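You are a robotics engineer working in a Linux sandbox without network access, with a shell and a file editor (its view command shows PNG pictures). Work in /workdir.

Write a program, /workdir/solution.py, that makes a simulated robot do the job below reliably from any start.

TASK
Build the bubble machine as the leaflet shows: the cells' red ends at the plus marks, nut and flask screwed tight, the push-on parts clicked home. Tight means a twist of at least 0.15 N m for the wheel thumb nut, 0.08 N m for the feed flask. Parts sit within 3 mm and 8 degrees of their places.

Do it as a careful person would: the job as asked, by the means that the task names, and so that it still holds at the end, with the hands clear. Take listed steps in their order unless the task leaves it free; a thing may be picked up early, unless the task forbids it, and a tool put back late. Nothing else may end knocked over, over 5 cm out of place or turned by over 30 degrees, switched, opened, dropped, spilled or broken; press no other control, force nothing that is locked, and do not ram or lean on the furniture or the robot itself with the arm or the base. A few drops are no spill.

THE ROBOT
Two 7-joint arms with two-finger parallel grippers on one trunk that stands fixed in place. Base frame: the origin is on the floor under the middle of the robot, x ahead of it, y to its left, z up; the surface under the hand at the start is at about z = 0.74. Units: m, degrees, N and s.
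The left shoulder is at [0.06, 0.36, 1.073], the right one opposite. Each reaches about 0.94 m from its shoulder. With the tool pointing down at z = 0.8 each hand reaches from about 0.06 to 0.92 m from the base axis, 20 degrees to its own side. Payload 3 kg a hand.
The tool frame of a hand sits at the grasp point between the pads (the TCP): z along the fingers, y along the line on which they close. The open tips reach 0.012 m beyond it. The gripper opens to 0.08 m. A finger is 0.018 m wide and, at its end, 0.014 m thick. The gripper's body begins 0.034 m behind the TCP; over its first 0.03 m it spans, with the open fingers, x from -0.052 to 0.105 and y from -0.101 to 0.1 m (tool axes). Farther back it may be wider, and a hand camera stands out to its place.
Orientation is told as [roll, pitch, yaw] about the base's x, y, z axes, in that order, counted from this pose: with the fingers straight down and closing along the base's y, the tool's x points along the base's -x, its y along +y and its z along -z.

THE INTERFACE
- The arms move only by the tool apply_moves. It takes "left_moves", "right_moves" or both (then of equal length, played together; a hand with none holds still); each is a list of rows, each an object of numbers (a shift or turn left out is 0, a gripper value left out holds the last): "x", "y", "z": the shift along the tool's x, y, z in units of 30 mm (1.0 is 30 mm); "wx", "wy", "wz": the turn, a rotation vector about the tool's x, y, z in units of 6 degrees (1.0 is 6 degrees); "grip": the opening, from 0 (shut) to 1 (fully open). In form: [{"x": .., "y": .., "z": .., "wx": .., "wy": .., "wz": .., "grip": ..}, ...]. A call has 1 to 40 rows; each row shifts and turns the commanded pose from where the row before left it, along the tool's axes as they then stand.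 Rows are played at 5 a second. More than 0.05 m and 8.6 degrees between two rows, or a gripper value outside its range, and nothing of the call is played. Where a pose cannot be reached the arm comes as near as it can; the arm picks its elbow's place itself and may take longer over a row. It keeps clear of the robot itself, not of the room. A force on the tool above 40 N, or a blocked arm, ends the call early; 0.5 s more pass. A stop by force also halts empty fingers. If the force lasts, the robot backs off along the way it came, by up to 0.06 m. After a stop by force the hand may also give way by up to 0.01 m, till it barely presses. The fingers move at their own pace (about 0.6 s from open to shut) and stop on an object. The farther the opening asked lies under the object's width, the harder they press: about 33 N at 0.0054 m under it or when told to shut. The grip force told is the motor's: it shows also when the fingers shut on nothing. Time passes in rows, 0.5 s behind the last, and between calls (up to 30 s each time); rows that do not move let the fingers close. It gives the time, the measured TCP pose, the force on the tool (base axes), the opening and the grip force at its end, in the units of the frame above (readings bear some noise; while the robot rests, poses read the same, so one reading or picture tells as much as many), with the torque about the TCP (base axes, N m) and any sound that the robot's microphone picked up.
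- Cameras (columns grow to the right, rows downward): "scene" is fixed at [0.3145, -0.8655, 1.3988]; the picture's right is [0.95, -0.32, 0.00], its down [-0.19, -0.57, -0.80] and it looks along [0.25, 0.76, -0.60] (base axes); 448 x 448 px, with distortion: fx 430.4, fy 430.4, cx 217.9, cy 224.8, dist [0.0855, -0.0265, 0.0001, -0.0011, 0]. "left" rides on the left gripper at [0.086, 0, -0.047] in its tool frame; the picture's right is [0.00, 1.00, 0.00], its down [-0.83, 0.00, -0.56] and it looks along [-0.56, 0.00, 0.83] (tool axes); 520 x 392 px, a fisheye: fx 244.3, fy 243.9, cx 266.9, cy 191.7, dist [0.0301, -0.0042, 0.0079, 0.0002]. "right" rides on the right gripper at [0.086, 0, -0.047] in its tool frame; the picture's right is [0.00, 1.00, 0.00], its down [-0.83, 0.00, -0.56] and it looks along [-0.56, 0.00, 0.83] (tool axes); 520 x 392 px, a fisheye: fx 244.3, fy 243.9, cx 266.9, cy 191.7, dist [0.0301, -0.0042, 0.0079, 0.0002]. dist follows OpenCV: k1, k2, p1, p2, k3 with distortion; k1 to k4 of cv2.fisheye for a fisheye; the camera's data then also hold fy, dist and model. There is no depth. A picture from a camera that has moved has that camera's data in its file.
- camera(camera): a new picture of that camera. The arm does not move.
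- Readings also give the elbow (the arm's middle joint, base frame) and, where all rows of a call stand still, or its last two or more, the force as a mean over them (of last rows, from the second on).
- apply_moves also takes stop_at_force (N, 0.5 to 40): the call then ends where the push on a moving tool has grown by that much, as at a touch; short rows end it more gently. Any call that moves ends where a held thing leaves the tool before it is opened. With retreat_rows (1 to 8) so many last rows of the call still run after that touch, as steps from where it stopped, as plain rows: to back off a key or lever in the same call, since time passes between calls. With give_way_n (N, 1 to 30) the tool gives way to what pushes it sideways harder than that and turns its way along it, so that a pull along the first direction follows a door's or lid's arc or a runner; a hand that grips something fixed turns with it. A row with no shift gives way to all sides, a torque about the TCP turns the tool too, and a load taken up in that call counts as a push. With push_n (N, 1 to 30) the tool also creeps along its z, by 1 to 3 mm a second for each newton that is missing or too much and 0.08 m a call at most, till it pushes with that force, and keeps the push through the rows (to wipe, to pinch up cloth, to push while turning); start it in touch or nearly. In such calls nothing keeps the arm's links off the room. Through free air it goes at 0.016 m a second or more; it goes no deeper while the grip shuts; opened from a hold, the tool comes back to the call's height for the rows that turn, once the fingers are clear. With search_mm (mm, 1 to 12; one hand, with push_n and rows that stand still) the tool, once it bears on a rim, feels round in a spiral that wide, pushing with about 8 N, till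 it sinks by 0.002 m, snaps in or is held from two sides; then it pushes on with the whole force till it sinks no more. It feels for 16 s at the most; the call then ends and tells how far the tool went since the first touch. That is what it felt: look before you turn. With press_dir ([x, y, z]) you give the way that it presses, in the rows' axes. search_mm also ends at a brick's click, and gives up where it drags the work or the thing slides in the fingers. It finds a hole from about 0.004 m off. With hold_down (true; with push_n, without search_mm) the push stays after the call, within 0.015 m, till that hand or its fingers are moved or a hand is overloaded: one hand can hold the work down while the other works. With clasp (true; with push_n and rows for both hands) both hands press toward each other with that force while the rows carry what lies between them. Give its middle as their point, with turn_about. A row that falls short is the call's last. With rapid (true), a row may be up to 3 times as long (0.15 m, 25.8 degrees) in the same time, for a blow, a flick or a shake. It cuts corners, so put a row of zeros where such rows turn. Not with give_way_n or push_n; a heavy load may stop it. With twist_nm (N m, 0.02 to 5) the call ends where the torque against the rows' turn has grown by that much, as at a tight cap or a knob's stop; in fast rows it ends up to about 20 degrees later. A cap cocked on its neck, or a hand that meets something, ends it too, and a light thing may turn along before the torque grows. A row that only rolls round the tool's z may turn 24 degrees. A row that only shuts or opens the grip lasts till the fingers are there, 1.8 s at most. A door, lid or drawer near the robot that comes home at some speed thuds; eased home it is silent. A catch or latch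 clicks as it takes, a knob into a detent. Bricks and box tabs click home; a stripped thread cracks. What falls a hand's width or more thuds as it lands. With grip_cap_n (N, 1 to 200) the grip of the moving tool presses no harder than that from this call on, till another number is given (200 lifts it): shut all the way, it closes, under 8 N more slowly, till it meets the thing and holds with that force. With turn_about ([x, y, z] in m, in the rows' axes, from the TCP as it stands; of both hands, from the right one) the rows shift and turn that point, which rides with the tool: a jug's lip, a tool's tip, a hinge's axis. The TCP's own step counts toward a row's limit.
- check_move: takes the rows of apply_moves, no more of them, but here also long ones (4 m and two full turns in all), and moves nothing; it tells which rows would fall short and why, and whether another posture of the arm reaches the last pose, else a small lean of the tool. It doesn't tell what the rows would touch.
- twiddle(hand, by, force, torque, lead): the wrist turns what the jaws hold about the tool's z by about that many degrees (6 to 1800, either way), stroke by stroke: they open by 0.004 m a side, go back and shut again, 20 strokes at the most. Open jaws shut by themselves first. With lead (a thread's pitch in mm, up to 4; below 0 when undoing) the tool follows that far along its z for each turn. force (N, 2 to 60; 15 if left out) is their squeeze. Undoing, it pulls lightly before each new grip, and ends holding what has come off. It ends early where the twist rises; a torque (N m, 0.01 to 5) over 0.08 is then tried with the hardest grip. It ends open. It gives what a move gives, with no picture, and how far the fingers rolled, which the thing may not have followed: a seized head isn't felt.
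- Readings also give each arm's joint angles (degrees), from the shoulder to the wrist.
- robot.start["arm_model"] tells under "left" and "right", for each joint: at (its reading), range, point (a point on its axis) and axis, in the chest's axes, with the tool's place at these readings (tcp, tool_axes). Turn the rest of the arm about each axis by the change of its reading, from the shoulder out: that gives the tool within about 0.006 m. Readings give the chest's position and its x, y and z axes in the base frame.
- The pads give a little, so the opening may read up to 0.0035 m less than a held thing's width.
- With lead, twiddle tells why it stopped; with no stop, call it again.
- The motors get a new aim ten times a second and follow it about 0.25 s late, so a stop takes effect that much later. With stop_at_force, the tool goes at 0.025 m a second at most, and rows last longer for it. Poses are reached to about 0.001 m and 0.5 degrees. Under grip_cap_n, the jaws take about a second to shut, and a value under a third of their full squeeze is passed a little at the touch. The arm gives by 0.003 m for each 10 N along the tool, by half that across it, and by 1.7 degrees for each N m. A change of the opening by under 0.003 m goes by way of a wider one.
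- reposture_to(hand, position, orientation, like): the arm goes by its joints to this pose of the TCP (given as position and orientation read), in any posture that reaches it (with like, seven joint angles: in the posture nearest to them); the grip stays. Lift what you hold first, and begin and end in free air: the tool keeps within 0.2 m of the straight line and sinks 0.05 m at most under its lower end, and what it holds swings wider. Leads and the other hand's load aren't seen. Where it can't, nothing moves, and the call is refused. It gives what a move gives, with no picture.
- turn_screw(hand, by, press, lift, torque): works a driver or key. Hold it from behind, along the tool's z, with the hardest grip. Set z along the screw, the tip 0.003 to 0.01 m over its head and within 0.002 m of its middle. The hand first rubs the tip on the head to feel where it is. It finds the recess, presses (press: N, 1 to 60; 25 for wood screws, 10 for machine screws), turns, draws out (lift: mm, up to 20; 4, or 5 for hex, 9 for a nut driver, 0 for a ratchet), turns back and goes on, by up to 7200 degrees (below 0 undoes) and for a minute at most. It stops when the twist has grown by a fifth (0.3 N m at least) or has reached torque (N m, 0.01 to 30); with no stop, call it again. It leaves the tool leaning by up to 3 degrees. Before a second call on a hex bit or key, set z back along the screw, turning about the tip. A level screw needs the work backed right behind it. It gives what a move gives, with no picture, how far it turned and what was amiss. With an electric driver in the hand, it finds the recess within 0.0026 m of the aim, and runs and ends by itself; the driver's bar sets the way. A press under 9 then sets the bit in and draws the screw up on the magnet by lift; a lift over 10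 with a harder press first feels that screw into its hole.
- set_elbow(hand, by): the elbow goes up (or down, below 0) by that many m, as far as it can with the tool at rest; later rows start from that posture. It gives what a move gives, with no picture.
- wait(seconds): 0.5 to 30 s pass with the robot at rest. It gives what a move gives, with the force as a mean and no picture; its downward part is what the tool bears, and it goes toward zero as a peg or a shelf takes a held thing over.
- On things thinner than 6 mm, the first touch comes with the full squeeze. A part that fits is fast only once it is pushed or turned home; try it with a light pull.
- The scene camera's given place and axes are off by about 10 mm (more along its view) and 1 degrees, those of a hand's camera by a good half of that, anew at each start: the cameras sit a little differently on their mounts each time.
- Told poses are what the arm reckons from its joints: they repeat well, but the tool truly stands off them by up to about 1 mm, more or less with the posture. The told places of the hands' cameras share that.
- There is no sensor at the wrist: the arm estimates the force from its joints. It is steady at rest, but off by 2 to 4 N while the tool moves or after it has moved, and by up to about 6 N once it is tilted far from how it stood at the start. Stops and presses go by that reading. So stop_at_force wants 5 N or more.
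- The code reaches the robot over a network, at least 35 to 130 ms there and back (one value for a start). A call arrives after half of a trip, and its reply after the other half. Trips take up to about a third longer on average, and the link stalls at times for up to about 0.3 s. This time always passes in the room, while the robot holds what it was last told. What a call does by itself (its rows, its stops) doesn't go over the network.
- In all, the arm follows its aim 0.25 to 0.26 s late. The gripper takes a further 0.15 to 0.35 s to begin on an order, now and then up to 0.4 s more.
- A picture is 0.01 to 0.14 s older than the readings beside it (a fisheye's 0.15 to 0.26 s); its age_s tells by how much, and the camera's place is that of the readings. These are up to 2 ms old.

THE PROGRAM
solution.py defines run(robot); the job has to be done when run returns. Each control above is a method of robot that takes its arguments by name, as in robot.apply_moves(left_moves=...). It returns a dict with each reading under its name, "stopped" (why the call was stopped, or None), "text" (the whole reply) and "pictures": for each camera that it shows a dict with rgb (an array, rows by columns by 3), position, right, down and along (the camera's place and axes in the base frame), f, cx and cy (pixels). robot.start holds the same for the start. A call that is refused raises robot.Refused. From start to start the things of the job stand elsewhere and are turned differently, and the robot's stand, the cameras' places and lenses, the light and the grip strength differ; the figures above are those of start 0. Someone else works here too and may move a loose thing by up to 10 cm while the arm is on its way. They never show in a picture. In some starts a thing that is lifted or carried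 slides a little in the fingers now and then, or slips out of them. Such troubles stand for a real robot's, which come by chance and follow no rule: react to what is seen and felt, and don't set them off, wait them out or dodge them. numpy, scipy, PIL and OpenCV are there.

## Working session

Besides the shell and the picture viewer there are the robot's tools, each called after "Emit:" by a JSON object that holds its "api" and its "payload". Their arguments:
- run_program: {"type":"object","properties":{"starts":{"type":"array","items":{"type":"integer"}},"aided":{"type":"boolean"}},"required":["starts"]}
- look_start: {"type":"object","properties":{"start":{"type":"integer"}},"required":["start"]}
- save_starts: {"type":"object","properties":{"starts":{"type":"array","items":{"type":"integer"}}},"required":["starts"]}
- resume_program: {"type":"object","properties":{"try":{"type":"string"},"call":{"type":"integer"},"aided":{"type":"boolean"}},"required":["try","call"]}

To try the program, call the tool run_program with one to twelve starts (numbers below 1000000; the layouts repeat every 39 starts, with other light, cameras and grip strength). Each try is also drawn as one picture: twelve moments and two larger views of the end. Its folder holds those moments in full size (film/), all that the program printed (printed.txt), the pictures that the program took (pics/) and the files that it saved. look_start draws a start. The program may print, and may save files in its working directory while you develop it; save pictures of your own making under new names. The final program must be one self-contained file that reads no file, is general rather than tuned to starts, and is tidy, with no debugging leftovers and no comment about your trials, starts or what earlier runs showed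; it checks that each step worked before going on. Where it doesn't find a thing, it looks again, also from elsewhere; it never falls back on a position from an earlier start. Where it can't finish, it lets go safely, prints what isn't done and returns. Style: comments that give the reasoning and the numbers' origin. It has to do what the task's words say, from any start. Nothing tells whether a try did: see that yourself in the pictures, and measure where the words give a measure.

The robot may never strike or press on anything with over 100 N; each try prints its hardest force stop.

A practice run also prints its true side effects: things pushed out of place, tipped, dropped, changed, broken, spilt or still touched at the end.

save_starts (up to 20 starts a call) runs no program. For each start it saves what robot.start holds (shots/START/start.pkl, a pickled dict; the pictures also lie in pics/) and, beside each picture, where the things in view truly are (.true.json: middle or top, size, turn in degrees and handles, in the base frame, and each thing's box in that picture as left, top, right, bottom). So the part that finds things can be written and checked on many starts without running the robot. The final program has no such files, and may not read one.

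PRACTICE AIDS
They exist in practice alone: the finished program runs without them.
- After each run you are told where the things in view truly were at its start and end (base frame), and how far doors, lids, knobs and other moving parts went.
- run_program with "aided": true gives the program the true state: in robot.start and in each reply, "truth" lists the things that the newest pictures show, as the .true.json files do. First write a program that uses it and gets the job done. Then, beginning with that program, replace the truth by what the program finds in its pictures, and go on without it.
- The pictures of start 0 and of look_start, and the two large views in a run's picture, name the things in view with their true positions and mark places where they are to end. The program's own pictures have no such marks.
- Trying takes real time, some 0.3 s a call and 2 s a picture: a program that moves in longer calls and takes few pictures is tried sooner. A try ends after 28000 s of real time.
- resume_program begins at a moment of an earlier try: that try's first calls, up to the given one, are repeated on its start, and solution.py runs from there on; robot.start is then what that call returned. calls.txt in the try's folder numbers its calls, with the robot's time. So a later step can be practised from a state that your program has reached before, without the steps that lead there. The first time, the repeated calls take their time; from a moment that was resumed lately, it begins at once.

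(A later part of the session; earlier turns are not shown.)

View /workdir/v/a.png

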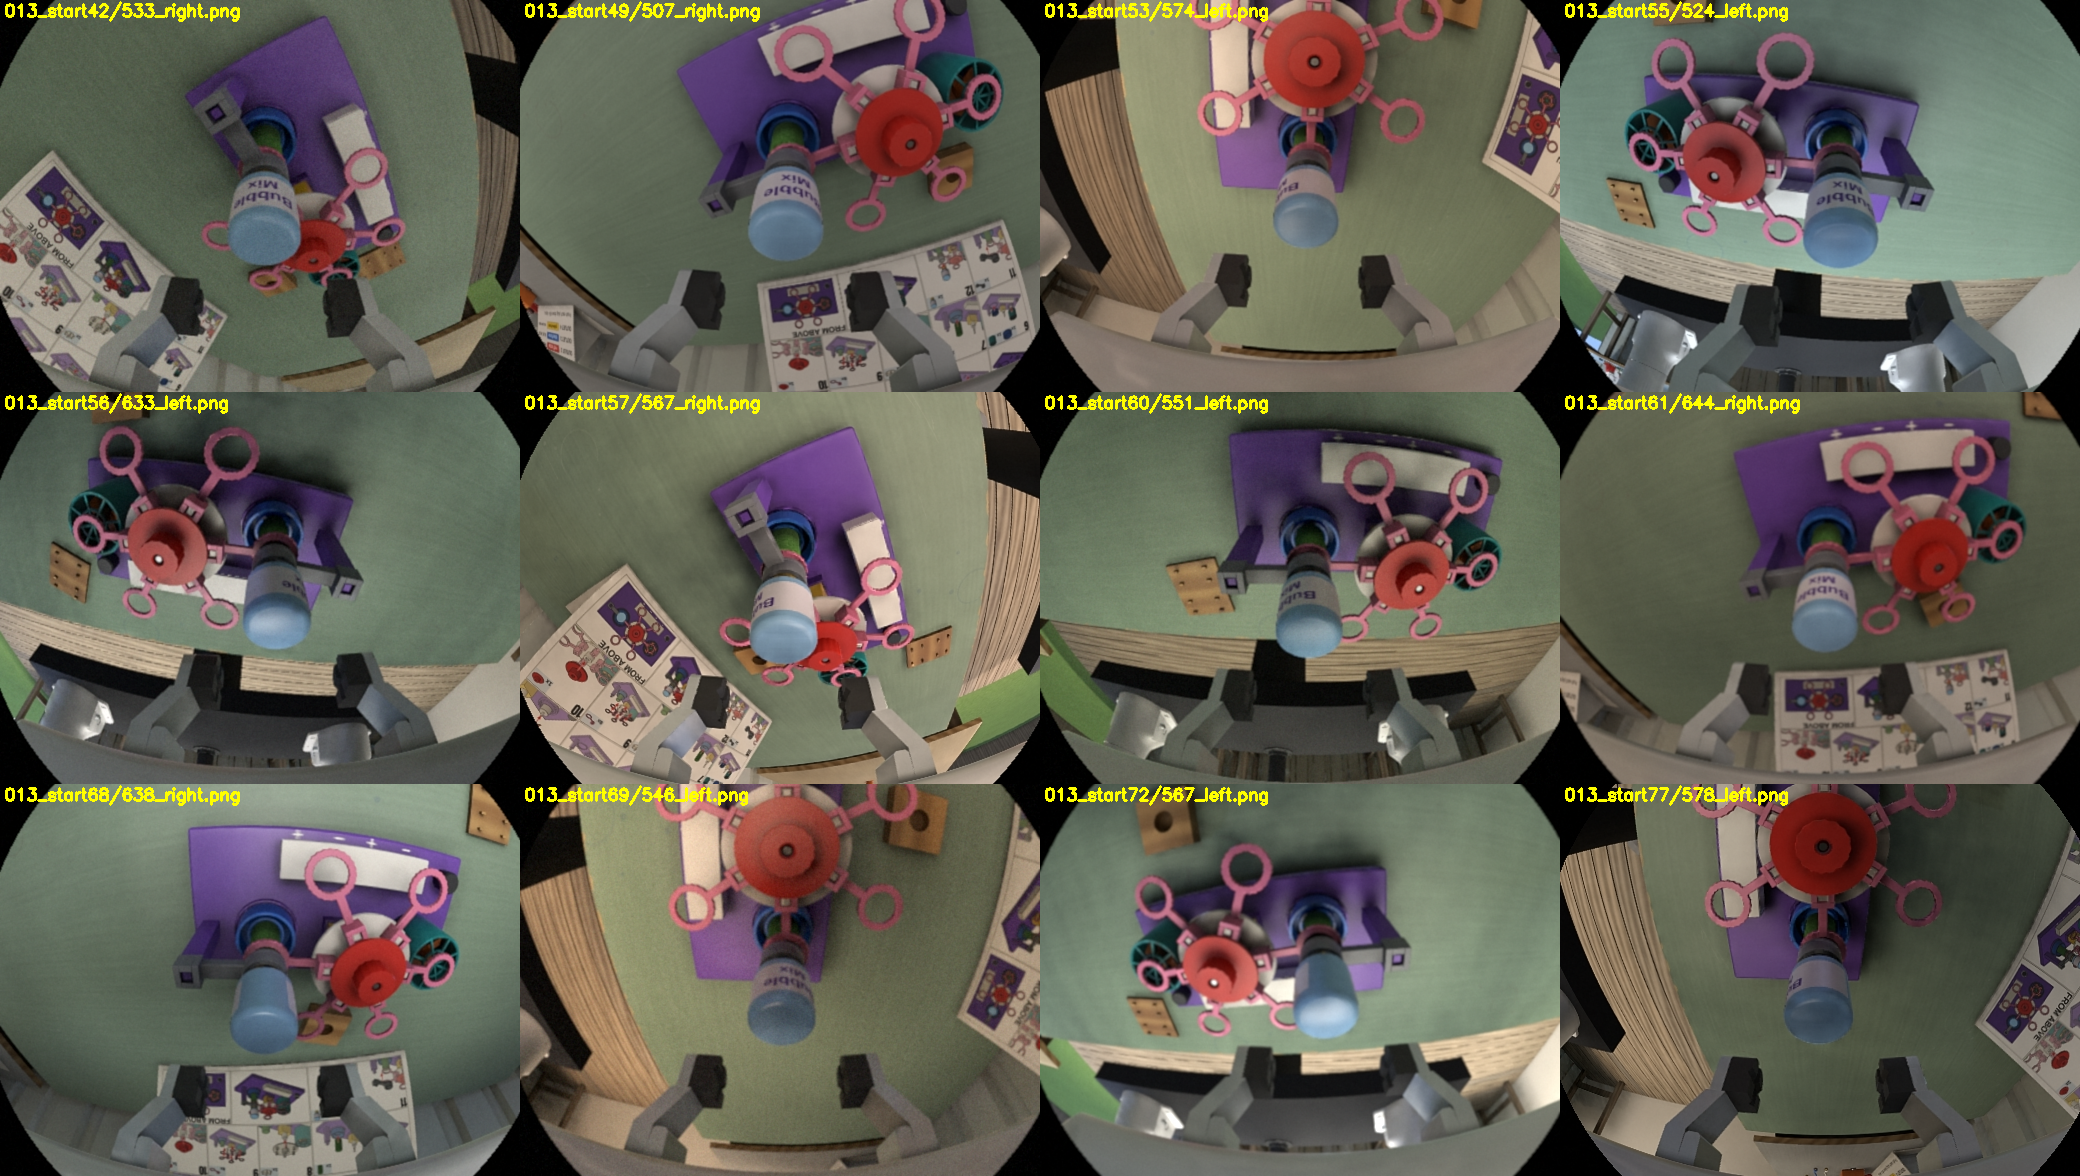

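View /workdir/v/b.png

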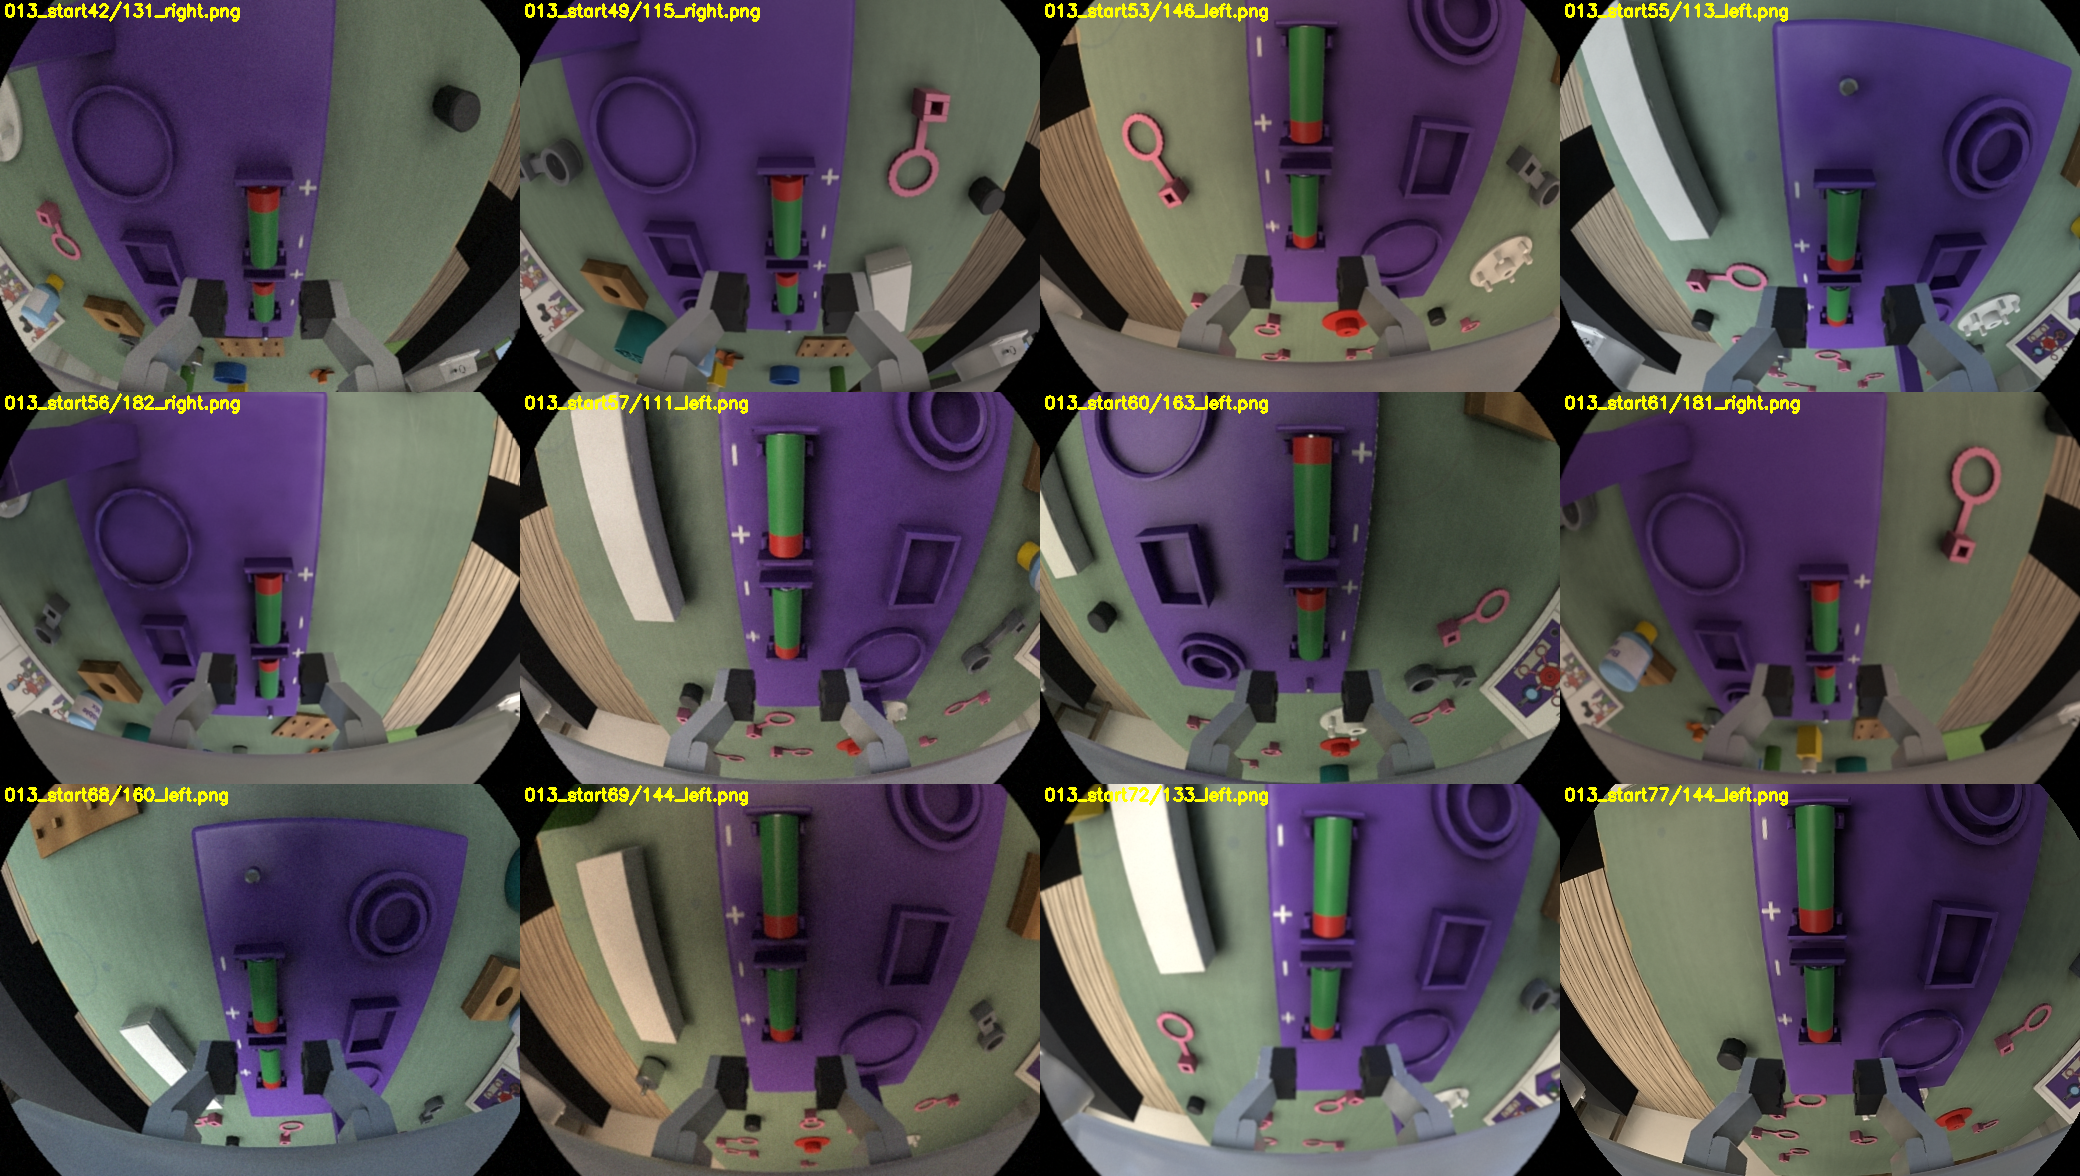

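```bash
cd /workdir; cat src/40_view.py src/45_fit.py src/47_find.py
```

```text
# ---------------------------------------------------------------- pictures

TABLE_Z = 0.74
CAMERA_MOUNT = frame((0.086, 0, -0.047), turn("z", 90) @ turn("x", -34.24))      # as told, in the tool's frame


class Lens:
    """The fisheye of a hand camera (OpenCV's model) and the way it sits on the tool."""

    def __init__(self, picture):
        self.focal = np.array([picture["f"], picture["fy"]], float)
        self.centre = np.array([picture["cx"], picture["cy"]], float)
        self.angles = np.linspace(0, 1.6, 3201)
        self.radii = self.angles * np.polyval([*np.array(picture["dist"])[3::-1], 1.0], self.angles ** 2)
        self.error = np.eye(4)          # the true camera in the told camera's frame

    def project(self, local):
        off_axis = np.hypot(local[..., 0], local[..., 1]) + 1e-12
        radius = np.interp(np.arctan2(off_axis, local[..., 2]), self.angles, self.radii)
        return self.centre + self.focal * local[..., :2] * (radius / off_axis)[..., None]

    def rays(self, pixels):
        flat = (pixels - self.centre) / self.focal
        radius = np.linalg.norm(flat, axis=-1, keepdims=True) + 1e-12
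        angle = np.interp(radius, self.radii, self.angles)
        return np.concatenate([flat / radius * np.sin(angle), np.cos(angle)], axis=-1)


class View:
    """One picture of a hand camera, with the tool's pose and the gripper's opening at that time."""

    def __init__(self, picture, lens, tool, opening):
        self.lens, self.tool, self.opening = lens, tool, opening
        self.rgb = np.asarray(picture["rgb"], np.float32)
        self.told = tool @ CAMERA_MOUNT
        self.gripper = (gripper_shape(round(opening / MM)), tool)

    @property
    def pose(self):
        return self.told @ self.lens.error

    @property
    def eye(self):
        return self.pose[:3, 3]

    def project(self, points):
        return self.lens.project(carry(inverse(self.pose), points))

    def rays(self, pixels):
        return self.lens.rays(pixels) @ self.pose[:3, :3].T

    def shows(self, pixels, margin=4):
        """Whether pixels lie in the picture and inside the lens's circle (1.12 rad off the axis)."""
        size = np.array(self.rgb.shape[1::-1])
        return (((pixels > margin) & (pixels < size - 1 - margin)).all(axis=-1)
                & (np.linalg.norm((pixels - self.lens.centre) / self.lens.focal, axis=-1) < 1.12))

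    def sample(self, pixels, image=None):
        grid = np.asarray(pixels, np.float32).reshape(len(pixels), -1, 2)
        values = cv2.remap(self.rgb if image is None else image, grid, None, cv2.INTER_CUBIC,
                           borderMode=cv2.BORDER_REPLICATE)
        return values.reshape(np.shape(pixels)[:-1] + (-1,))

    def tones(self):
        """Log colours over those of the table top nearby, which takes out exposure, colour cast and uneven light."""
        logs = np.log(cv2.GaussianBlur(self.rgb, (0, 0), 0.7) + 6)
        red, blue = logs[..., 0] - logs[..., 1], logs[..., 2] - logs[..., 1]
        # The table is the commonest pale green.
        counts, *bounds = np.histogram2d(red.ravel(), blue.ravel(), 35, [[-0.35, 0], [-0.42, -0.07]])
        peak = np.unravel_index(cv2.GaussianBlur(counts, (0, 0), 1.5).argmax(), counts.shape)
        weight = np.exp(-((red - bounds[0][peak[0]]) ** 2 + (blue - bounds[1][peak[1]]) ** 2) / (2 * 0.04 ** 2))
        sums = np.dstack([logs * weight[..., None], weight]).astype(np.float32)
        small = cv2.GaussianBlur(cv2.resize(sums, None, fx=0.25, fy=0.25, interpolation=cv2.INTER_AREA), (0, 0), 5)
        sums = cv2.resize(small, sums.shape[1::-1]) + 0.05 * sums.mean(axis=(0, 1))
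        return logs - sums[..., :3] / sums[..., 3:]


def likeness(tones, paint):
    """How much tones look like a paint, from 0 to 1.

    Blur mixes a paint with the table and gloss whitens it, so its hue may be paler than the given one. Its
    brightness has wide limits, since it changes with the way a face is turned.
    """
    *colour, darker, lighter = PAINTS[paint]
    hue, level = np.array(colour, np.float32) - np.float32(np.mean(colour)), np.mean(colour)
    brightness = tones.mean(axis=-1)
    hues, strength = tones - brightness[..., None], float(np.linalg.norm(hue))
    share = np.clip(hues @ hue / max(strength ** 2, 1e-9), 0.7, 1.3)
    slack = 0.07 if paint == "steel" else 0.035 + 0.11 * strength           # steel takes on the hue of the room
    miss = ((hues - share[..., None] * hue) ** 2).sum(axis=-1) / slack ** 2
    miss += ((brightness - np.clip(brightness, level - darker, level + lighter)) / 0.15) ** 2
    return (1 - likeness(tones, "table") if paint == "steel" else 1) / (1 + miss ** 2)


def cast_scene(bodies, eye, rays):
    """What rays meet among (shape, pose) bodies on the table: distance, body, colour and the face's normal."""
    with np.errstate(divide="ignore"):
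        depth = np.where(rays[:, 2] < 0, (TABLE_Z - 3 * MM - eye[2]) / rays[:, 2], np.inf)
    owner, colour, normal = np.full(len(rays), -1), np.zeros((len(rays), 3)), np.tile(UP, (len(rays), 1))
    for index, (shape, pose) in enumerate(bodies):
        to = carry(pose, shape.middle) - eye
        reach = to @ to - shape.radius ** 2
        which = np.flatnonzero(rays @ to >= math.sqrt(reach)) if reach > 0 else np.arange(len(rays))
        if len(which):
            t, piece, n = shape.cast(pose, eye, rays[which])
            nearer = t < depth[which]
            which = which[nearer]
            depth[which], owner[which], normal[which] = t[nearer], index, n[nearer]
            colour[which] = np.array([PAINTS[p][:3] for p in shape.paints])[piece[nearer]]
    return depth, owner, colour, normal


def hue_first(log_colour):
    """Log colours with the brightness cut to a quarter, since shade changes it far more than the hue."""
    return log_colour - 0.75 * log_colour.mean(axis=-1, keepdims=True)


class Edges:
    """The visible edges of one body in one view, and where the picture shows them."""

    def __init__(self, view, shape, pose, others=(), only=None):
        """With only, a test of points in the shape's frame, the shape is a piece of the gripper itself."""
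        eye = view.eye
        points, ways = shape.edges(carry(inverse(pose), eye))
        if only:
            points, ways = points[only(points)], ways[only(points)]
        world = carry(pose, points)
        pixels = view.project(world)
        along = view.project(world + MM * ways @ pose[:3, :3].T) - pixels
        bodies = [(shape, pose), *([] if only else [view.gripper]), *others]
        distance = np.linalg.norm(world - eye, axis=1)
        seen = np.flatnonzero(view.shows(pixels) & (np.linalg.norm(along, axis=1) > 0.15))
        seen = seen[cast_scene(bodies, eye, unit(world[seen] - eye))[0] > distance[seen] - 0.3 * MM]
        across = unit(along[seen]) @ np.array([[0.0, 1.0], [-1.0, 0.0]])
        sides = [cast_scene(bodies, eye, view.rays(pixels[seen] + s * across)) for s in (-0.8, 0.8)]
        (depth_a, owner_a, colour_a, normal_a), (depth_b, owner_b, colour_b, normal_b) = sides
        # Light comes mostly from above: upright faces are darker, and so is what lies deeper behind an edge.
        shade = 0.45 * (abs(normal_b[:, 2]) - abs(normal_a[:, 2]))
        self.plain = (colour_a == colour_b).all(axis=1)
        behind = np.clip((np.minimum(depth_a, 9) - np.minimum(depth_b, 9)) / (3 * MM), -1, 1)
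        shade += np.where(self.plain & (abs(behind) == 1), 0.25 * behind, 0)
        expected = hue_first(colour_b - colour_a + shade[:, None])
        keep = (np.linalg.norm(expected, axis=1) > 0.06) & (owner_a != 1) & (owner_b != 1)
        self.view, self.points, self.pixels = view, points[seen][keep], pixels[seen][keep]
        self.index = seen[keep]
        self.across, self.expected, self.plain = across[keep], expected[keep], self.plain[keep]
        self.found, self.trust = self.pixels, np.zeros(len(self.pixels))

    def search(self, pose, reach):
        """Looks across each edge, up to reach pixels from where the pose puts it, for the expected step."""
        if not len(self.points):
            return
        pixels = self.view.project(carry(pose, self.points))
        steps = np.arange(-reach - 2, reach + 2.01, 0.5)
        line = pixels[:, None] + steps[:, None] * self.across[:, None]
        along = self.across[:, None, ::-1] * (0.8, -0.8)
        profile = np.maximum(self.view.sample(np.stack([line - along, line, line + along], axis=2)).mean(axis=2), 0)
        slope = np.linalg.norm(profile[:, 2:] - profile[:, :-2], axis=2)[:, 2:-2]
        logs = hue_first(np.log(profile + 10))
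        both, hue = (np.einsum("nsc,nc->ns", logs[:, 6:] - logs[:, :-6], step)
                     / np.maximum((step ** 2).sum(axis=1, keepdims=True), 0.06 ** 2)
                     for step in (self.expected, self.expected - self.expected.mean(axis=1, keepdims=True)))
        # Which of two like faces is the lighter depends on the lamps, and in the hand's shadow only the hue is left.
        agree = np.clip(1.6 * np.where(self.plain[:, None], abs(both), np.maximum(both, 0.8 * hue)), 0, 1)[:, 1:-1]
        left, middle, right = slope[:, :-2], slope[:, 1:-1], slope[:, 2:]
        steps = steps[4:-4]
        merit = (agree ** 2 * np.sqrt(middle) * ((middle >= left) & (middle > right))
                 * np.exp(-0.5 * (steps / reach) ** 2))
        best = np.arange(len(merit)), merit.argmax(axis=1)
        bend = np.minimum(left[best] - 2 * middle[best] + right[best], -1e-6)
        offset = steps[best[1]] + np.clip(0.25 * (left[best] - right[best]) / bend, -0.25, 0.25)
        self.found = pixels + offset[:, None] * self.across
        self.trust = (agree[best] * np.clip(middle[best] / 12, 0, 1) * (merit[best] > 0)
                      * np.where(self.plain, 0.3 * (reach < 3), 1.0))

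    def misses(self, pose, camera=None):
        """How many pixels each edge lies from the step found for it."""
        to_camera = inverse(self.view.pose if camera is None else camera) @ pose
        return ((self.view.lens.project(carry(to_camera, self.points)) - self.found) * self.across).sum(axis=1)
# ---------------------------------------------------------------- finding and measuring

FLAT = (0, 1, 5)            # the freedoms of a thing that lies on the table: x, y and yaw
ALL_SIX = (0, 1, 2, 3, 4, 5)


class Patch:
    """A level square of the scene as one view shows it, on a grid that all views share."""

    def __init__(self, view, middle, cells, step, hiding=()):
        line = np.arange(-cells, cells + 1) * step
        self.points = middle + np.stack([*np.meshgrid(line, line, indexing="ij"), np.zeros((len(line),) * 2)], axis=-1)
        self.eye, self.rays = view.eye, unit(self.points - view.eye)
        pixels = view.project(self.points)
        self.tones = view.sample(pixels, view.tones)
        self.depth, owner, *_ = (values.reshape(pixels.shape[:2] + values.shape[1:]) for values in
                                 cast_scene([view.gripper, *hiding], self.eye, self.rays.reshape(-1, 3)))
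        self.depth[owner < 0] = np.inf
        self.seen = view.shows(pixels) & (owner != 0)
        self.table = likeness(self.tones, "table")


def match(views, shape, poses, span, hiding=()):
    """Slides each of some poses over the table by up to span and returns the best (score, pose).

    The score is the share of the outline's inside that has the shape's paints, less what shows bare table there and
    what spills over into a rim around it: near 1 for a true find, under a half for a false one.
    """
    step = max(1.2 * MM, shape.radius / 28)
    middle = np.mean([carry(pose, shape.middle) for pose in poses], axis=0)
    height = max(np.ptp(carry(pose, shape.crease_points)[:, 2]) for pose in poses)
    slide, paints = math.ceil(span / step), sorted(set(shape.paints) - {"mirror"})
    codes = np.array([paints.index(paint) if paint in paints else -1 for paint in shape.paints] + [-1])
    gains = np.zeros((len(poses), 2 * slide + 1, 2 * slide + 1))
    areas, whole = np.zeros_like(gains), np.zeros(len(poses))
    for view in views:
        slant = min(2.0, np.linalg.norm((middle - view.eye)[:2]) / abs(view.eye[2] - middle[2]))
        patch = Patch(view, middle, math.ceil((shape.radius + 0.6 * height * slant) / step) + 4 + slide, step, hiding)
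        inner = (slice(slide, -slide or None),) * 2
        likes = [likeness(patch.tones, paint) for paint in paints]
        own = np.max(likes, axis=0)
        layers = np.dstack([*(0.7 * like + 0.3 * own - patch.table for like in likes), -own, np.ones_like(own)])
        layers = (layers * patch.seen[..., None]).astype(np.float32)
        rays = patch.rays[inner]
        for i, pose in enumerate(poses):
            depth, piece, _ = shape.cast(pose, patch.eye, rays.reshape(-1, 3))
            code = codes[piece].reshape(rays.shape[:2])
            away = cv2.distanceTransform((piece < 0).reshape(code.shape).astype(np.uint8), cv2.DIST_L2, 3)
            whole[i] = max(whole[i], (code >= 0).sum())
            code[depth.reshape(code.shape) > patch.depth[inner] + MM] = -1
            masks = [*(code == k for k in range(len(paints))), (away > 1.5) & (away < 4), code >= 0]
            sums = [cv2.matchTemplate(layers[..., k], mask.astype(np.float32), cv2.TM_CCORR)
                    for k, mask in enumerate(masks)]
            gains[i] += sum(sums[:-1])
            areas[i] += sums[-1]
    # Less than half an outline seen, in all the views together, is too little to go by.
    scores = gains / np.maximum(areas, 0.5 * whole[:, None, None] + 1)
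    i, x, y = np.unravel_index(scores.argmax(), scores.shape)
    return float(scores[i, x, y]), shifted(poses[i], np.array([x - slide, y - slide, 0]) * step)


def slopes(function, count, step=1e-6):
    """The derivatives of a function of so many numbers at zero, as columns, and its value there."""
    value = function(np.zeros(count))
    return np.column_stack([(function(step * way) - value) / step for way in np.eye(count)]), value


def robust_step(jacobian, misses, trust, reach, stiffness, offset):
    """The least-squares step that ignores stray edges; stiffness and offset describe what was known before."""
    step = np.zeros(jacobian.shape[1])
    for scale in (1, 1, 0.7, 0.7, 0.5, 0.5):
        weight = trust / (1 + ((misses + jacobian @ step) / max(0.6, scale * reach / 2)) ** 2) ** 2
        normal = jacobian.T @ (jacobian * weight[:, None]) + np.diag(stiffness ** 2)
        step = -np.linalg.solve(normal, jacobian.T @ (weight * misses) + stiffness ** 2 * offset)
    return step


def fit(views, shape, pose, free=FLAT, others=(), reaches=(5, 3, 2, 2), axes=None, doubt=(0.02, 0.3)):
    """Moves a pose till the shape's edges lie on those in the views. Returns it and the share of edges that agree.

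    It shifts along and turns about the chosen ones of the given axes (else the room's), through the shape's middle.
    doubt is how far the first pose may be off, in m and rad.
    """
    pivot = frame(carry(pose, shape.middle), axes)
    local, free, total = inverse(pivot) @ pose, list(free), np.zeros(len(free))
    stiffness = np.broadcast_to(1 / np.array(doubt, float).reshape(2, -1), (2, 3)).ravel()[free]

    def moved(step):
        six = np.zeros(6)
        six[free] = total + step
        return pivot @ nudge(six) @ local

    for turn_number, reach in enumerate(reaches):
        pose = moved(0)
        if turn_number % 2 == 0:
            edges = [Edges(view, shape, pose, others) for view in views]
        for edge in edges:
            edge.search(pose, reach)
        # The errors of neighbouring edges go together: at best they count as ten readings of half a pixel.
        trust = np.concatenate([edge.trust for edge in edges])
        trust *= 40 / max(40, trust.sum())
        jacobian, misses = slopes(lambda step: np.concatenate([edge.misses(moved(step)) for edge in edges]), len(free))
        total += robust_step(jacobian, misses, trust, reach, stiffness, total)
    pose = moved(0)
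    return pose, agreement(edges, pose)


def hits(edges, pose, plain=False):
    """For the edges between two colours, or for all: whether each was found within a pixel of where it belongs."""
    return np.concatenate([((abs(e.misses(pose)) < 1) & (e.trust > 0.15))[~e.plain | plain] for e in edges])


def agreement(edges, pose):
    """The share of the edges between two colours that were found."""
    found = hits(edges, pose)
    return float(found.sum() / max(len(found), 20))


def evidence(views, shape, pose, others=()):
    """How much the views speak for a pose as against others of the same shape, with all its edges.

    Two in three true edges are found, and one in five false ones, so an edge counts by how far it is from between.
    """
    edges = [Edges(view, shape, pose, others) for view in views]
    for edge in edges:
        edge.search(pose, 2)
    return float((hits(edges, pose, plain=True) - 0.42).sum())
class Chart:
    """The table from above at some height over it, as several views show it together."""

    STEP = 5 * MM

    def __init__(self, views, height, hiding=(), middle=(0.6, 0.0), reach=0.75):
        self.tones, self.weights, self.layers = [], [], {}
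        for view in views:
            patch = Patch(view, np.array([*middle, TABLE_Z + height]), int(reach / self.STEP), self.STEP, hiding)
            self.points = patch.points
            self.tones.append(patch.tones)
            # A view counts by the number of its pixels that fall on a cell.
            weight = (patch.seen & np.isinf(patch.depth)) / np.linalg.norm(self.points - view.eye, axis=-1) ** 3
            self.weights.append(weight.astype(np.float32))

    def layer(self, paint):
        if paint not in self.layers:
            total = sum(weight * likeness(tones, paint) for tones, weight in zip(self.tones, self.weights))
            self.layers[paint] = (total / (sum(self.weights) + 1e-3)).astype(np.float32)
        return self.layers[paint]

    def spots(self, paint, radius, taken=()):
        """The places where a patch of paint of about that radius stands out from the table top, clearest first."""
        own, cells = self.layer(paint).copy(), radius / self.STEP
        for i, j in np.round((np.reshape(taken, (-1, 3)) - self.points[0, 0])[:, :2] / self.STEP).astype(int):
            own[max(i - 1, 0):max(i + 2, 0), max(j - 1, 0):max(j + 2, 0)] = 0
        merit = cv2.GaussianBlur(own, (0, 0), 0.4 * cells) - cv2.GaussianBlur(own, (0, 0), 1.2 * cells)
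        merit *= cv2.GaussianBlur(self.layer("table"), (0, 0), 2 * cells) > 0.15
        while merit.max() > 0.02:
            i, j = np.unravel_index(merit.argmax(), merit.shape)
            yield self.points[i, j]
            cv2.circle(merit, (int(j), int(i)), int(cells + 1), 0, -1)


class Traces:
    """Where several views show the paints of a shape that none of the known bodies accounts for.

    This finds a dropped part that lies any way and at any height, as on the machine.
    """

    def __init__(self, views, shape, bodies):
        self.shape, self.maps, paints = shape, [], set(shape.paints) - {"mirror"}
        for view in views:
            size = view.rgb.shape[1::-1]
            pixels = np.stack(np.meshgrid(*(np.arange(0.5, side, 2) for side in size)), axis=-1)
            depth, _, colour, _ = cast_scene([view.gripper, *bodies], view.eye, view.rays(pixels).reshape(-1, 3))
            known = np.any([(colour == PAINTS[paint][:3]).all(axis=1) for paint in paints], axis=0)
            known, depth = (cv2.resize(values.reshape(pixels.shape[:2]).astype(np.float32), size,
                                       interpolation=cv2.INTER_NEAREST) for values in (known, depth))
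            own = cv2.dilate(np.max([likeness(view.tones, paint) for paint in paints], axis=0), np.ones((3, 3)))
            self.maps.append((view, own * (2 - cv2.dilate(known, np.ones((5, 5)))) - 1, depth))

    def cube(self, middle, cells, step):
        """Points on a grid, and how much the views speak for (1) or against (-1) the shape being at each."""
        points = middle + step * np.stack(np.meshgrid(*(np.arange(-n, n + 1) for n in cells), indexing="ij"), axis=-1)
        votes, voters = 0, 0
        for view, vote, depth in self.maps:
            pixels = view.project(points)
            seen = view.shows(pixels)
            columns, rows = np.moveaxis(np.round(pixels * seen[..., None]).astype(int), -1, 0)
            seen &= depth[rows, columns] > np.linalg.norm(points - view.eye, axis=-1) - MM
            votes, voters = votes + seen * vote[rows, columns], voters + seen
        # What no view sees is most likely inside something else.
        return points, np.where(voters, votes / np.maximum(voters, 2), -0.5)

    def spots(self, near):
        """The clearest traces within 0.2 m of a point, up to the machine's height."""
        points, votes = self.cube(np.array([*near[:2], TABLE_Z + 0.08]), (40, 40, 16), 5 * MM)
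        merit = gaussian_filter(np.maximum(votes, 0) ** 3, 1.0)
        while merit.max() > 0.02:
            spot = points[np.unravel_index(merit.argmax(), merit.shape)]
            yield spot
            merit[np.linalg.norm(points - spot, axis=-1) < 0.03 + self.shape.radius] = 0

    def poses(self, spot, count=6, tries=1500):
        """The best few distinct poses for the shape to lie within the trace at a spot, by random climbing."""
        shape, random, step = self.shape, np.random.default_rng(0), self.shape.radius / 15
        points, votes = self.cube(spot, (32, 32, 32), step)
        skin = shape.skin[random.choice(len(shape.skin), 80)] - shape.middle
        field, odds = gaussian_filter(votes, 0.7), np.maximum(votes, 0.01).ravel() ** 6

        def rate(middles, turns):
            cells = (middles[:, None] + skin @ turns.as_matrix().transpose(0, 2, 1) - points[0, 0, 0]) / step
            return field[tuple(np.moveaxis(np.clip(np.round(cells).astype(int), 0, 64), -1, 0))].mean(axis=1)

        turns = Rotation.from_quat(random.normal(size=(tries, 4)))
        middles = (points.reshape(-1, 3)[random.choice(len(odds), tries, p=odds / odds.sum())]
                   - turns.apply(skin[random.integers(len(skin), size=tries)]))
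        scores = rate(middles, turns)
        for spread in np.geomspace(0.5, 0.03, 90):
            new_middles = middles + 0.4 * spread * shape.radius * random.normal(size=(tries, 3))
            new_turns = Rotation.from_rotvec(spread * random.normal(size=(tries, 3))) * turns
            new_scores = rate(new_middles, new_turns)
            better = new_scores > scores
            middles[better], scores[better] = new_middles[better], new_scores[better]
            turns = Rotation.from_quat(np.where(better[:, None], new_turns.as_quat(), turns.as_quat()))
        axes = turns.as_matrix()
        for _ in range(count):
            best = scores.argmax()
            yield frame(middles[best], axes[best]) @ frame(-shape.middle)
            alike = axes[:, :, 2] @ axes[best, :, 2] > 0.9
            scores[alike & (np.linalg.norm(middles - middles[best], axis=1) < 0.25 * shape.radius)] = -1


def best_views(views, point, count, hiding=()):
    """The nearest views that show a point unhidden."""
    def shows(view):
        depth = cast_scene([view.gripper, *hiding], view.eye, unit(point - view.eye)[None])[0][0]
        return view.shows(view.project(point), 12) and depth > np.linalg.norm(point - view.eye) - 15 * MM

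    return [view for view in sorted(views, key=lambda v: np.linalg.norm(v.eye - point)) if shows(view)][:count]


def find_leaflet(views, base):
    """The leaflet's pose, from its foot: a line as long as the sheet, with table before it and paper behind it.

    Only a line up to 0.42 m behind the base counts: farther off the sheet is in nobody's way, and the table ends there.
    """
    chart = Chart(views, 0, middle=base[:2, 3], reach=0.55)
    size, length = len(chart.points), int(0.435 / chart.STEP)
    out = chart.points[..., :2] - base[:2, 3]
    near = (out[..., 0] > 0.08) & (np.linalg.norm(out, axis=-1) < 0.42)
    found = []
    for yaw in range(-40, 41, 2):
        warp = cv2.getRotationMatrix2D((size // 2, size // 2), -yaw, 1)
        paper, table = (cv2.warpAffine(chart.layer(paint), warp, (size, size)) for paint in ("white", "table"))
        foot = np.roll(paper, -1, axis=0) * np.roll(table, 1, axis=0)
        merit = near * (2 * cv2.blur(foot, (length, 1)) - 1.5 * cv2.blur(foot, (length * 3 // 2, 1)))
        cell = np.unravel_index(merit.argmax(), merit.shape)
        at = chart.points[size // 2, size // 2] + turn("z", yaw) @ [*(np.array(cell) - size // 2), 0] * chart.STEP
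        found.append((merit[cell], upright(*at, yaw - 90)))
    merit, pose = max(found, key=lambda entry: entry[0])
    return pose if merit > 0.2 else None


def find_plate(views):
    """The rough pose of the base's plate, which leaves open which end is which."""
    shape, found = SHAPES["plate"], []
    for spot in itertools.islice(Chart(views, DECK * MM).spots("purple", 0.11), 2):
        near = best_views(views, spot, 2)
        if near:
            pose = match(near, shape, [upright(*spot[:2], TABLE_Z, yaw) for yaw in range(0, 180, 6)], 0.05)[1]
            found.append(match(near, shape, [pose @ upright(0, 0, 0, yaw) for yaw in range(-4, 5)], 0.015))
    score, pose = max(found, key=lambda entry: entry[0], default=(0, None))
    return pose if score > 0.5 else None


def right_way_round(views, pose):
    """Of the two ways that the base may stand on its plate's outline, the one whose post and sockets are seen."""
    return max((pose, pose @ upright(0, 0, 0, 180)), key=lambda way: evidence(views, SHAPES["base"], way))


def fingertip_edges(view):
    """The two sharp edges of each finger's pad: its tip, and the line along its white backing."""
    def sharp(points):
        outward = (abs(points[:, 1]) - view.opening / 2) / MM
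        return (points[:, 0] > 8.9 * MM) & (points[:, 2] > -4 * MM) & (outward > 1.3) & (outward < 10)

    return Edges(view, fingertip_shape(view.opening / MM), view.tool, only=sharp)


def calibrate(views, shape, pose, reaches):
    """Finds how a camera truly sits on its hand from views of the base. Returns the base's pose and the agreement.

    The told mount may be off by 15 mm and a degree, which makes views from several sides disagree about the base.
    Once it is within a few pixels, the fingertips pin it down where it matters most: at the TCP.
    """
    lens = views[0].lens
    stiffness = 1 / np.array([0.02, 0.02, 0.001, 0.2, 0.01, 0.01, 0.01, 0.015, 0.015, 0.015])

    def moved(step):
        return pose @ nudge(np.r_[step[:3], 0, 0, step[3]])

    def misses(step):
        return np.concatenate([edge.misses(moved(step) if edge in edges else edge.view.tool,
                                           edge.view.pose @ nudge(step[4:])) for edge in edges + tips])

    for turn_number, reach in enumerate(reaches):
        if turn_number % 3 == 0:
            edges = [Edges(view, shape, pose) for view in views]
            tips = [fingertip_edges(view) for view in views if reach <= 4]
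        for edge in edges + tips:
            edge.search(pose if edge in edges else edge.view.tool, reach)
        offset = np.r_[0, 0, pose[2, 3] - TABLE_Z, 0, twist_of(lens.error)]
        # The views' own places are off by a quarter of a mm, so their many edges count as a tenth as many.
        trust = np.concatenate([edge.trust * (0.1 if edge in edges else 0.5) for edge in edges + tips])
        step = robust_step(*slopes(misses, 10), trust, reach, stiffness, offset)
        pose, lens.error = moved(step), lens.error @ nudge(step[4:])
    return pose, agreement(edges, pose)
```

```bash
cd /workdir; cat src/50_bench.py
```

```text
# ---------------------------------------------------------------- what lies on the table

# In the order in which they are looked for: plain white, grey and black things are told apart by what is left over.
KIT = ["hub", "cover", "rack", "stand", "duct", "dish", "nut", "gearbox", "wick", "flask", "fan", *["wand"] * 6,
       "cell", "cell", "arm", "knob", "motor"]
FIXTURES = ("rack", "stand")        # parts may lie on them; they stay where they are
# The merits of finds: true ones reach 0.7 to 0.9 and look-alikes about 0.4. A doubtful one gets a closer look.
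SURE, DOUBTFUL = 0.55, 0.4


def best_find(finds, least):
    """The best of some (merit, place) that is over a least merit, else a place of None. A clear one ends the search."""
    best = least, None
    for find in finds:
        best = max(best, find, key=lambda entry: entry[0])
        if best[0] > 0.75:
            break
    return best


class Thing:
    """One thing on the bench."""

    def __init__(self, kind):
        self.kind, self.shape = kind, SHAPES[kind]
        self.pose = None            # in the room; None while it is held or not found
        self.last_seen = None       # the point to look at when it has gone missing
        self.parent = None          # once it is mounted: what it sits on,
        self.seat = None            # its pose on that,
        self.number = None          # and which of its step's seats that is

    def __str__(self):
        return f"the {KINDS[self.kind].name if self.kind in KINDS else self.kind}"

    @property
    def middle(self):
        return self.last_seen if self.pose is None else carry(self.pose, self.shape.middle)

    @property
    def levels(self):
        """The heights over the table at which its paint shows best; the label covers most of the flask's side."""
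        tall = self.shape.high[2] > 24.5 * MM and self.kind != "cell"
        return (55 * MM, 20 * MM) if self.kind == "flask" else (20 * MM,) if tall else (5 * MM,)

    @property
    def loose(self):
        """Whether it is a part of the kit that isn't mounted yet."""
        return self.kind in KINDS and self.kind not in FIXTURES and self.parent is None

    def lose(self, near=None):
        self.last_seen = self.middle if near is None else near
        self.pose = self.parent = None


class Bench:
    """The things on the table and where they were last seen."""

    def __init__(self):
        self.base, self.leaflet = Thing("base"), Thing("leaflet")
        self.parts = [Thing(kind) for kind in KIT]
        self.top = np.zeros((0, 3))         # points of the table top,
        self.inside = np.zeros(0)           # and how far each is from its edges
        self.failures = []                  # the tool's poses at which something went wrong

    def things(self, without=()):
        return [t for t in (self.base, self.leaflet, *self.parts) if t.pose is not None and t not in without]

    def bodies(self, without=()):
        return [(thing.shape, thing.pose) for thing in self.things(without)]

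    def cloud(self, without=()):
        return np.concatenate([np.zeros((0, 3)), *(carry(pose, shape.skin) for shape, pose in self.bodies(without))])

    def open_step(self):
        """The first step that isn't done: the sort of part, what it goes on and the free seats there, by number."""
        for kind, on, seats in mounting_plan():
            done = [part.number for part in self.parts if part.kind == kind and part.parent]
            if len(done) < len(seats):
                return kind, self.named(on), {n: seat for n, seat in enumerate(seats) if n not in done}
        return None

    def named(self, kind):
        return next(thing for thing in (self.base, *self.parts) if thing.kind == kind)

    def strays(self):
        """The loose parts that lie on the machine."""
        def over_plate(part):
            return (abs(carry(inverse(self.base.pose) @ part.pose, part.shape.skin)[:, :2])
                    < SHAPES["plate"].high[:2] - 2 * MM).all(axis=1).any()

        return [part for part in self.things() if part.loose and over_plate(part)]

    def machine(self, upto):
        """Stand-ins for the parts of all steps up to that of one kind, as they are to sit on the base."""
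        ghosts, poses = [], {"base": self.base.pose}
        for kind, on, seats in mounting_plan():
            for seat in seats:
                ghost = Thing(kind)
                ghost.parent, ghost.pose = self.base, poses[on] @ seat
                poses[kind] = ghost.pose
                ghosts.append(ghost)
            if kind == upto:
                return ghosts

    def place(self, thing, pose):
        """Notes a new pose for a thing and all that is mounted on it."""
        thing.pose = pose
        if thing.parent:
            thing.seat = inverse(thing.parent.pose) @ pose
        for part in self.parts:
            if part.parent is thing:
                self.place(part, pose @ part.seat)

    def chart_top(self, views):
        """Notes where there is table to set things on: all that looks like it, with the things on it filled in."""
        chart = Chart(views, 0)
        top = cv2.morphologyEx((chart.layer("table") > 0.5).astype(np.uint8), cv2.MORPH_CLOSE, np.ones((21, 21)))
        inside = cv2.distanceTransform(top, cv2.DIST_L2, 3)[::3, ::3] * chart.STEP
        self.top, self.inside = chart.points[::3, ::3][inside > 0.05], inside[inside > 0.05]

    def measure(self, thing, views, poses, span, may_lean=False):
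        """The best (merit, pose) for a loose thing near some poses; the merit joins its outline and its edges."""
        shape, others = thing.shape, self.bodies([thing])
        score, pose = match(views, shape, poses, span, others)
        if score < 0.25:
            return 0.0, pose
        # The hub's pins hardly show in its outline.
        pose, agreed = max((fit(views, shape, pose @ upright(0, 0, 0, yaw), FLAT, others)
                            for yaw in range(0, 60 if thing.kind == "hub" else 1, 10)),
                           key=lambda found: thing.kind == "hub" and evidence(views, shape, found[0], others))
        if len(views) > 1 and (may_lean or lean_of(pose) > 0.01 or thing.kind == "flask"):
            # It may lie on the rack, lean on its edge or stand in the stand, which takes two views to tell.
            pose, agreed = fit(views, shape, pose, ALL_SIX, others, (5, 3, 2, 2, 2), doubt=(0.01, 0.2))
        return math.sqrt(score * agreed), settled(thing.kind, pose)

    def charts(self, views, *area):
        """A function that gives the chart at a height, drawing each only once."""
        hiding = self.bodies(self.parts)
        return functools.cache(lambda height: Chart(views, height, hiding, *area))

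    def finds_on_table(self, thing, views, charts, ways):
        """The (merit, pose) of each likely place for a thing on the table, lying in any of some ways."""
        radius = thing.shape.radius
        # Parts may lie on fixtures, but no two parts share their room, nor two fixtures.
        taken = self.cloud([t for t in self.things()
                            if t not in self.parts or (t.kind in FIXTURES) != (thing.kind in FIXTURES)])
        for level in thing.levels:
            spots = charts(level).spots(KINDS[thing.kind].paint, min(radius, 0.02 if level > 0.01 else 0.06), taken)
            # Nearer is the robot itself, and no hand reaches farther out.
            for spot in itertools.islice((spot for spot in spots if 0.15 < spot[0] < 1.05), 4):
                if near := best_views(views, spot, 3, self.bodies()):
                    poses = resting_poses(thing.kind, ways, *spot[:2])
                    merit, pose = self.measure(thing, near, poses, 0.012 + 0.3 * radius)
                    away = KDTree(np.vstack([taken, [9, 9, 9]])).query(carry(pose, thing.shape.skin))[0]
                    if np.mean(away < 4 * MM) < 0.3:
                        yield merit * (0.75 if self.by_leaflet(spot) else 1), pose

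    def by_leaflet(self, point):
        """Whether a point lies where the leaflet's print or its white margin may pass for a part."""
        if self.leaflet.pose is None:
            return point[0] > 0.95
        x, y, _ = carry(inverse(self.leaflet.pose), point)
        return y > -0.01 and abs(x) < self.leaflet.shape.high[0] + 0.05 + y

    def finds_on_seats(self, thing, views, point, reach):
        """The same for a part that may have dropped into a seat of its own near a point."""
        kind, parent, seats = self.open_step() or (None, None, {})
        for pose in (parent.pose @ seat for seat in seats.values() if kind == thing.kind):
            if np.linalg.norm((carry(pose, thing.shape.middle) - point)[:2]) < reach:
                turns = [pose @ upright(0, 0, 0, yaw) for yaw in range(0, KINDS[kind].repeat % 180 or 1, 12)]
                yield self.measure(thing, views, turns, 2 * MM, may_lean=True)

    def finds_on_top(self, thing, views, point):
        """The same for a thing that may have fallen on others near a point."""
        traces = Traces(views, thing.shape, self.bodies([thing]))
        for spot in itertools.islice(traces.spots(point), 2):
            if len(near := best_views(views, spot, 4, self.bodies([thing]))) > 1:
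                yield from (self.measure(thing, near, [pose], 3 * MM) for pose in traces.poses(spot, 4))

    def search(self, views):
        """Looks all over the views for all the things as they are laid out. Doubtful finds are only noted."""
        charts = self.charts(views)
        for count in (1, None):
            for thing in self.parts:
                if thing.pose is None:
                    ways = KINDS[thing.kind].rests[:count]
                    merit, thing.pose = best_find(self.finds_on_table(thing, views, charts, ways), DOUBTFUL)
                    note("  search", thing.kind, merit, *(() if thing.pose is None else (thing.middle / MM, lean_of(thing.pose))))  # dev
                    if thing.pose is not None and (merit < SURE or count is None):
                        thing.lose()

    def locate(self, thing, views, near, tried):
        """The likeliest point for a missing thing, within 0.3 m of one or anywhere, but for those tried; or None."""
        area = () if near is None else (near[:2], 0.3)
        finds = self.finds_on_table(thing, views, self.charts(views, *area), KINDS[thing.kind].rests)
        if near is not None:
            finds = itertools.chain(finds, self.finds_on_seats(thing, views, near, 0.1), self.finds_on_top(thing, views, near))
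        spots = ((merit, carry(pose, thing.shape.middle)) for merit, pose in finds)
        merit, spot = best_find(((merit, spot) for merit, spot in spots
                                 if all(np.linalg.norm(spot - old) > 0.015 for old in tried)), 0.25)
        note("  locate", thing.kind, merit, *(() if spot is None else (spot / MM,)))  # dev
        return spot

    def identify(self, thing, views, spot):
        """Works out from close views how a thing lies at a spot: on the table, in a seat or on other things."""
        others, kind = self.bodies([thing]), thing.kind
        starts = [[way] for pose in Traces(views, thing.shape, others).poses(spot, 4)
                  for way in (pose, end_over_end(kind, pose))]
        if spot[2] < TABLE_Z + thing.shape.radius + 0.01:
            starts += [resting_poses(kind, [way], *spot[:2]) for way in KINDS[kind].rests]
        finds = [*(self.measure(thing, views, poses, 8 * MM, may_lean=True) for poses in starts),
                 *self.finds_on_seats(thing, views, spot, 0.025)]
        # Many parts have the same outline either way up, and then their inner edges decide.
        turned_over = end_over_end(kind, max(finds, key=lambda find: find[0])[1])
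        finds.append(self.measure(thing, views, [turned_over], 2 * MM, may_lean=True))
        dev_finds(self, thing, views, spot, finds)  # dev
        thing.pose = max((pose for merit, pose in finds if merit > SURE), default=None,
                         key=lambda pose: evidence(views, thing.shape, pose, others))

    def measure_neighbours(self, thing, views):
        """Measures the loose things round one that has been found again, since it may have pushed them."""
        for other in self.things([thing]):
            if other.loose and np.linalg.norm(other.middle - thing.middle) < 0.06 + other.shape.radius:
                about = frame(other.middle)
                turns = [about @ upright(0, 0, 0, yaw) @ inverse(about) @ other.pose for yaw in range(-36, 37, 12)]
                merit, pose = self.measure(other, views, turns, 0.015, may_lean=other in self.strays())
                note("  neighbour", other.kind, merit, misfit(other.kind, pose, other.pose))  # dev
                if merit > SURE:
                    other.pose = pose

    def notice(self, view, load=()):
        """Gives up the places of loose things where a view shows bare table, and returns those things."""
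        gone = []
        for thing in self.things():
            if thing in self.parts and thing.parent is None and np.linalg.norm(thing.middle - view.eye) < 0.35:
                score = match([view], thing.shape, [thing.pose], 3 * MM, [*self.bodies([thing]), *load])[0]
                if score < -0.25:
                    note("  gone", thing.kind, score)  # dev
                    thing.lose()
                    gone.append(thing)
        return gone

    def measure_base(self, view, load=()):
        """Measures the base anew and returns whether it is still about there.

        The arm's own error of up to a mm changes with its posture, so the base is let rise and lean a little: that
        puts its sockets where this posture will find them.
        """
        flat = upright(*self.base.pose[:2, 3], TABLE_Z, yaw_of(self.base.pose))
        pose, agreed = fit([view], self.base.shape, flat, ALL_SIX, [*self.bodies([self.base]), *load], (8, 5, 3, 2, 2),
                           doubt=((5 * MM, 5 * MM, MM), (0.002, 0.002, 0.05)))
        note("  base", agreed, twist_of(inverse(self.base.pose) @ pose) / MM)  # dev
        if agreed > 0.45:
            self.place(self.base, pose)
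        return agreed > 0.45

    def measure_mounted(self, part, view, load=()):
        """Measures where a part that others go on sits within the play of its seat; the hub turns freely."""
        wands = [wand for wand in self.parts if wand.kind == "wand" and wand.parent is part]
        shape = wheel_shape(tuple(sorted(wand.number for wand in wands))) if wands else part.shape
        others, found = [*self.bodies([part, *wands]), *load], []
        for yaw in (0, -7, 7, -14, 14, -21, 21, -28, 28) if part.kind == "hub" else (0,):
            pose, agreed = fit([view], shape, part.pose @ upright(0, 0, 0, yaw), FLAT, others, (4, 2, 2, 2, 2),
                               doubt=(MM, 0.1))
            found.append((evidence([view], shape, pose, others), agreed, pose))
        merit, agreed, pose = max(found, key=lambda entry: entry[0])
        note("  parent", part.kind, merit, agreed, twist_of(inverse(part.pose) @ pose) / MM, yaw_of(inverse(self.base.pose) @ pose))  # dev
        if agreed > 0.4:
            self.place(part, pose)

    def sits_right(self, part, views):
        """Whether views show a mounted part down on its seat: to 2.5 mm and 6 degrees, inside the task's limits."""
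        pose, agreed = fit(views, part.shape, part.pose, ALL_SIX, self.bodies([part]), (8, 5, 3, 2, 2),
                           doubt=((MM, MM, 5 * MM), (0.02, 0.02, 0.1)))
        off, turned = misfit(part.kind, pose, part.pose)
        note("  seated", part.kind, agreed, off, turned)  # dev
        return agreed > 0.45 and off[2] < 2.5 and turned < 6
```

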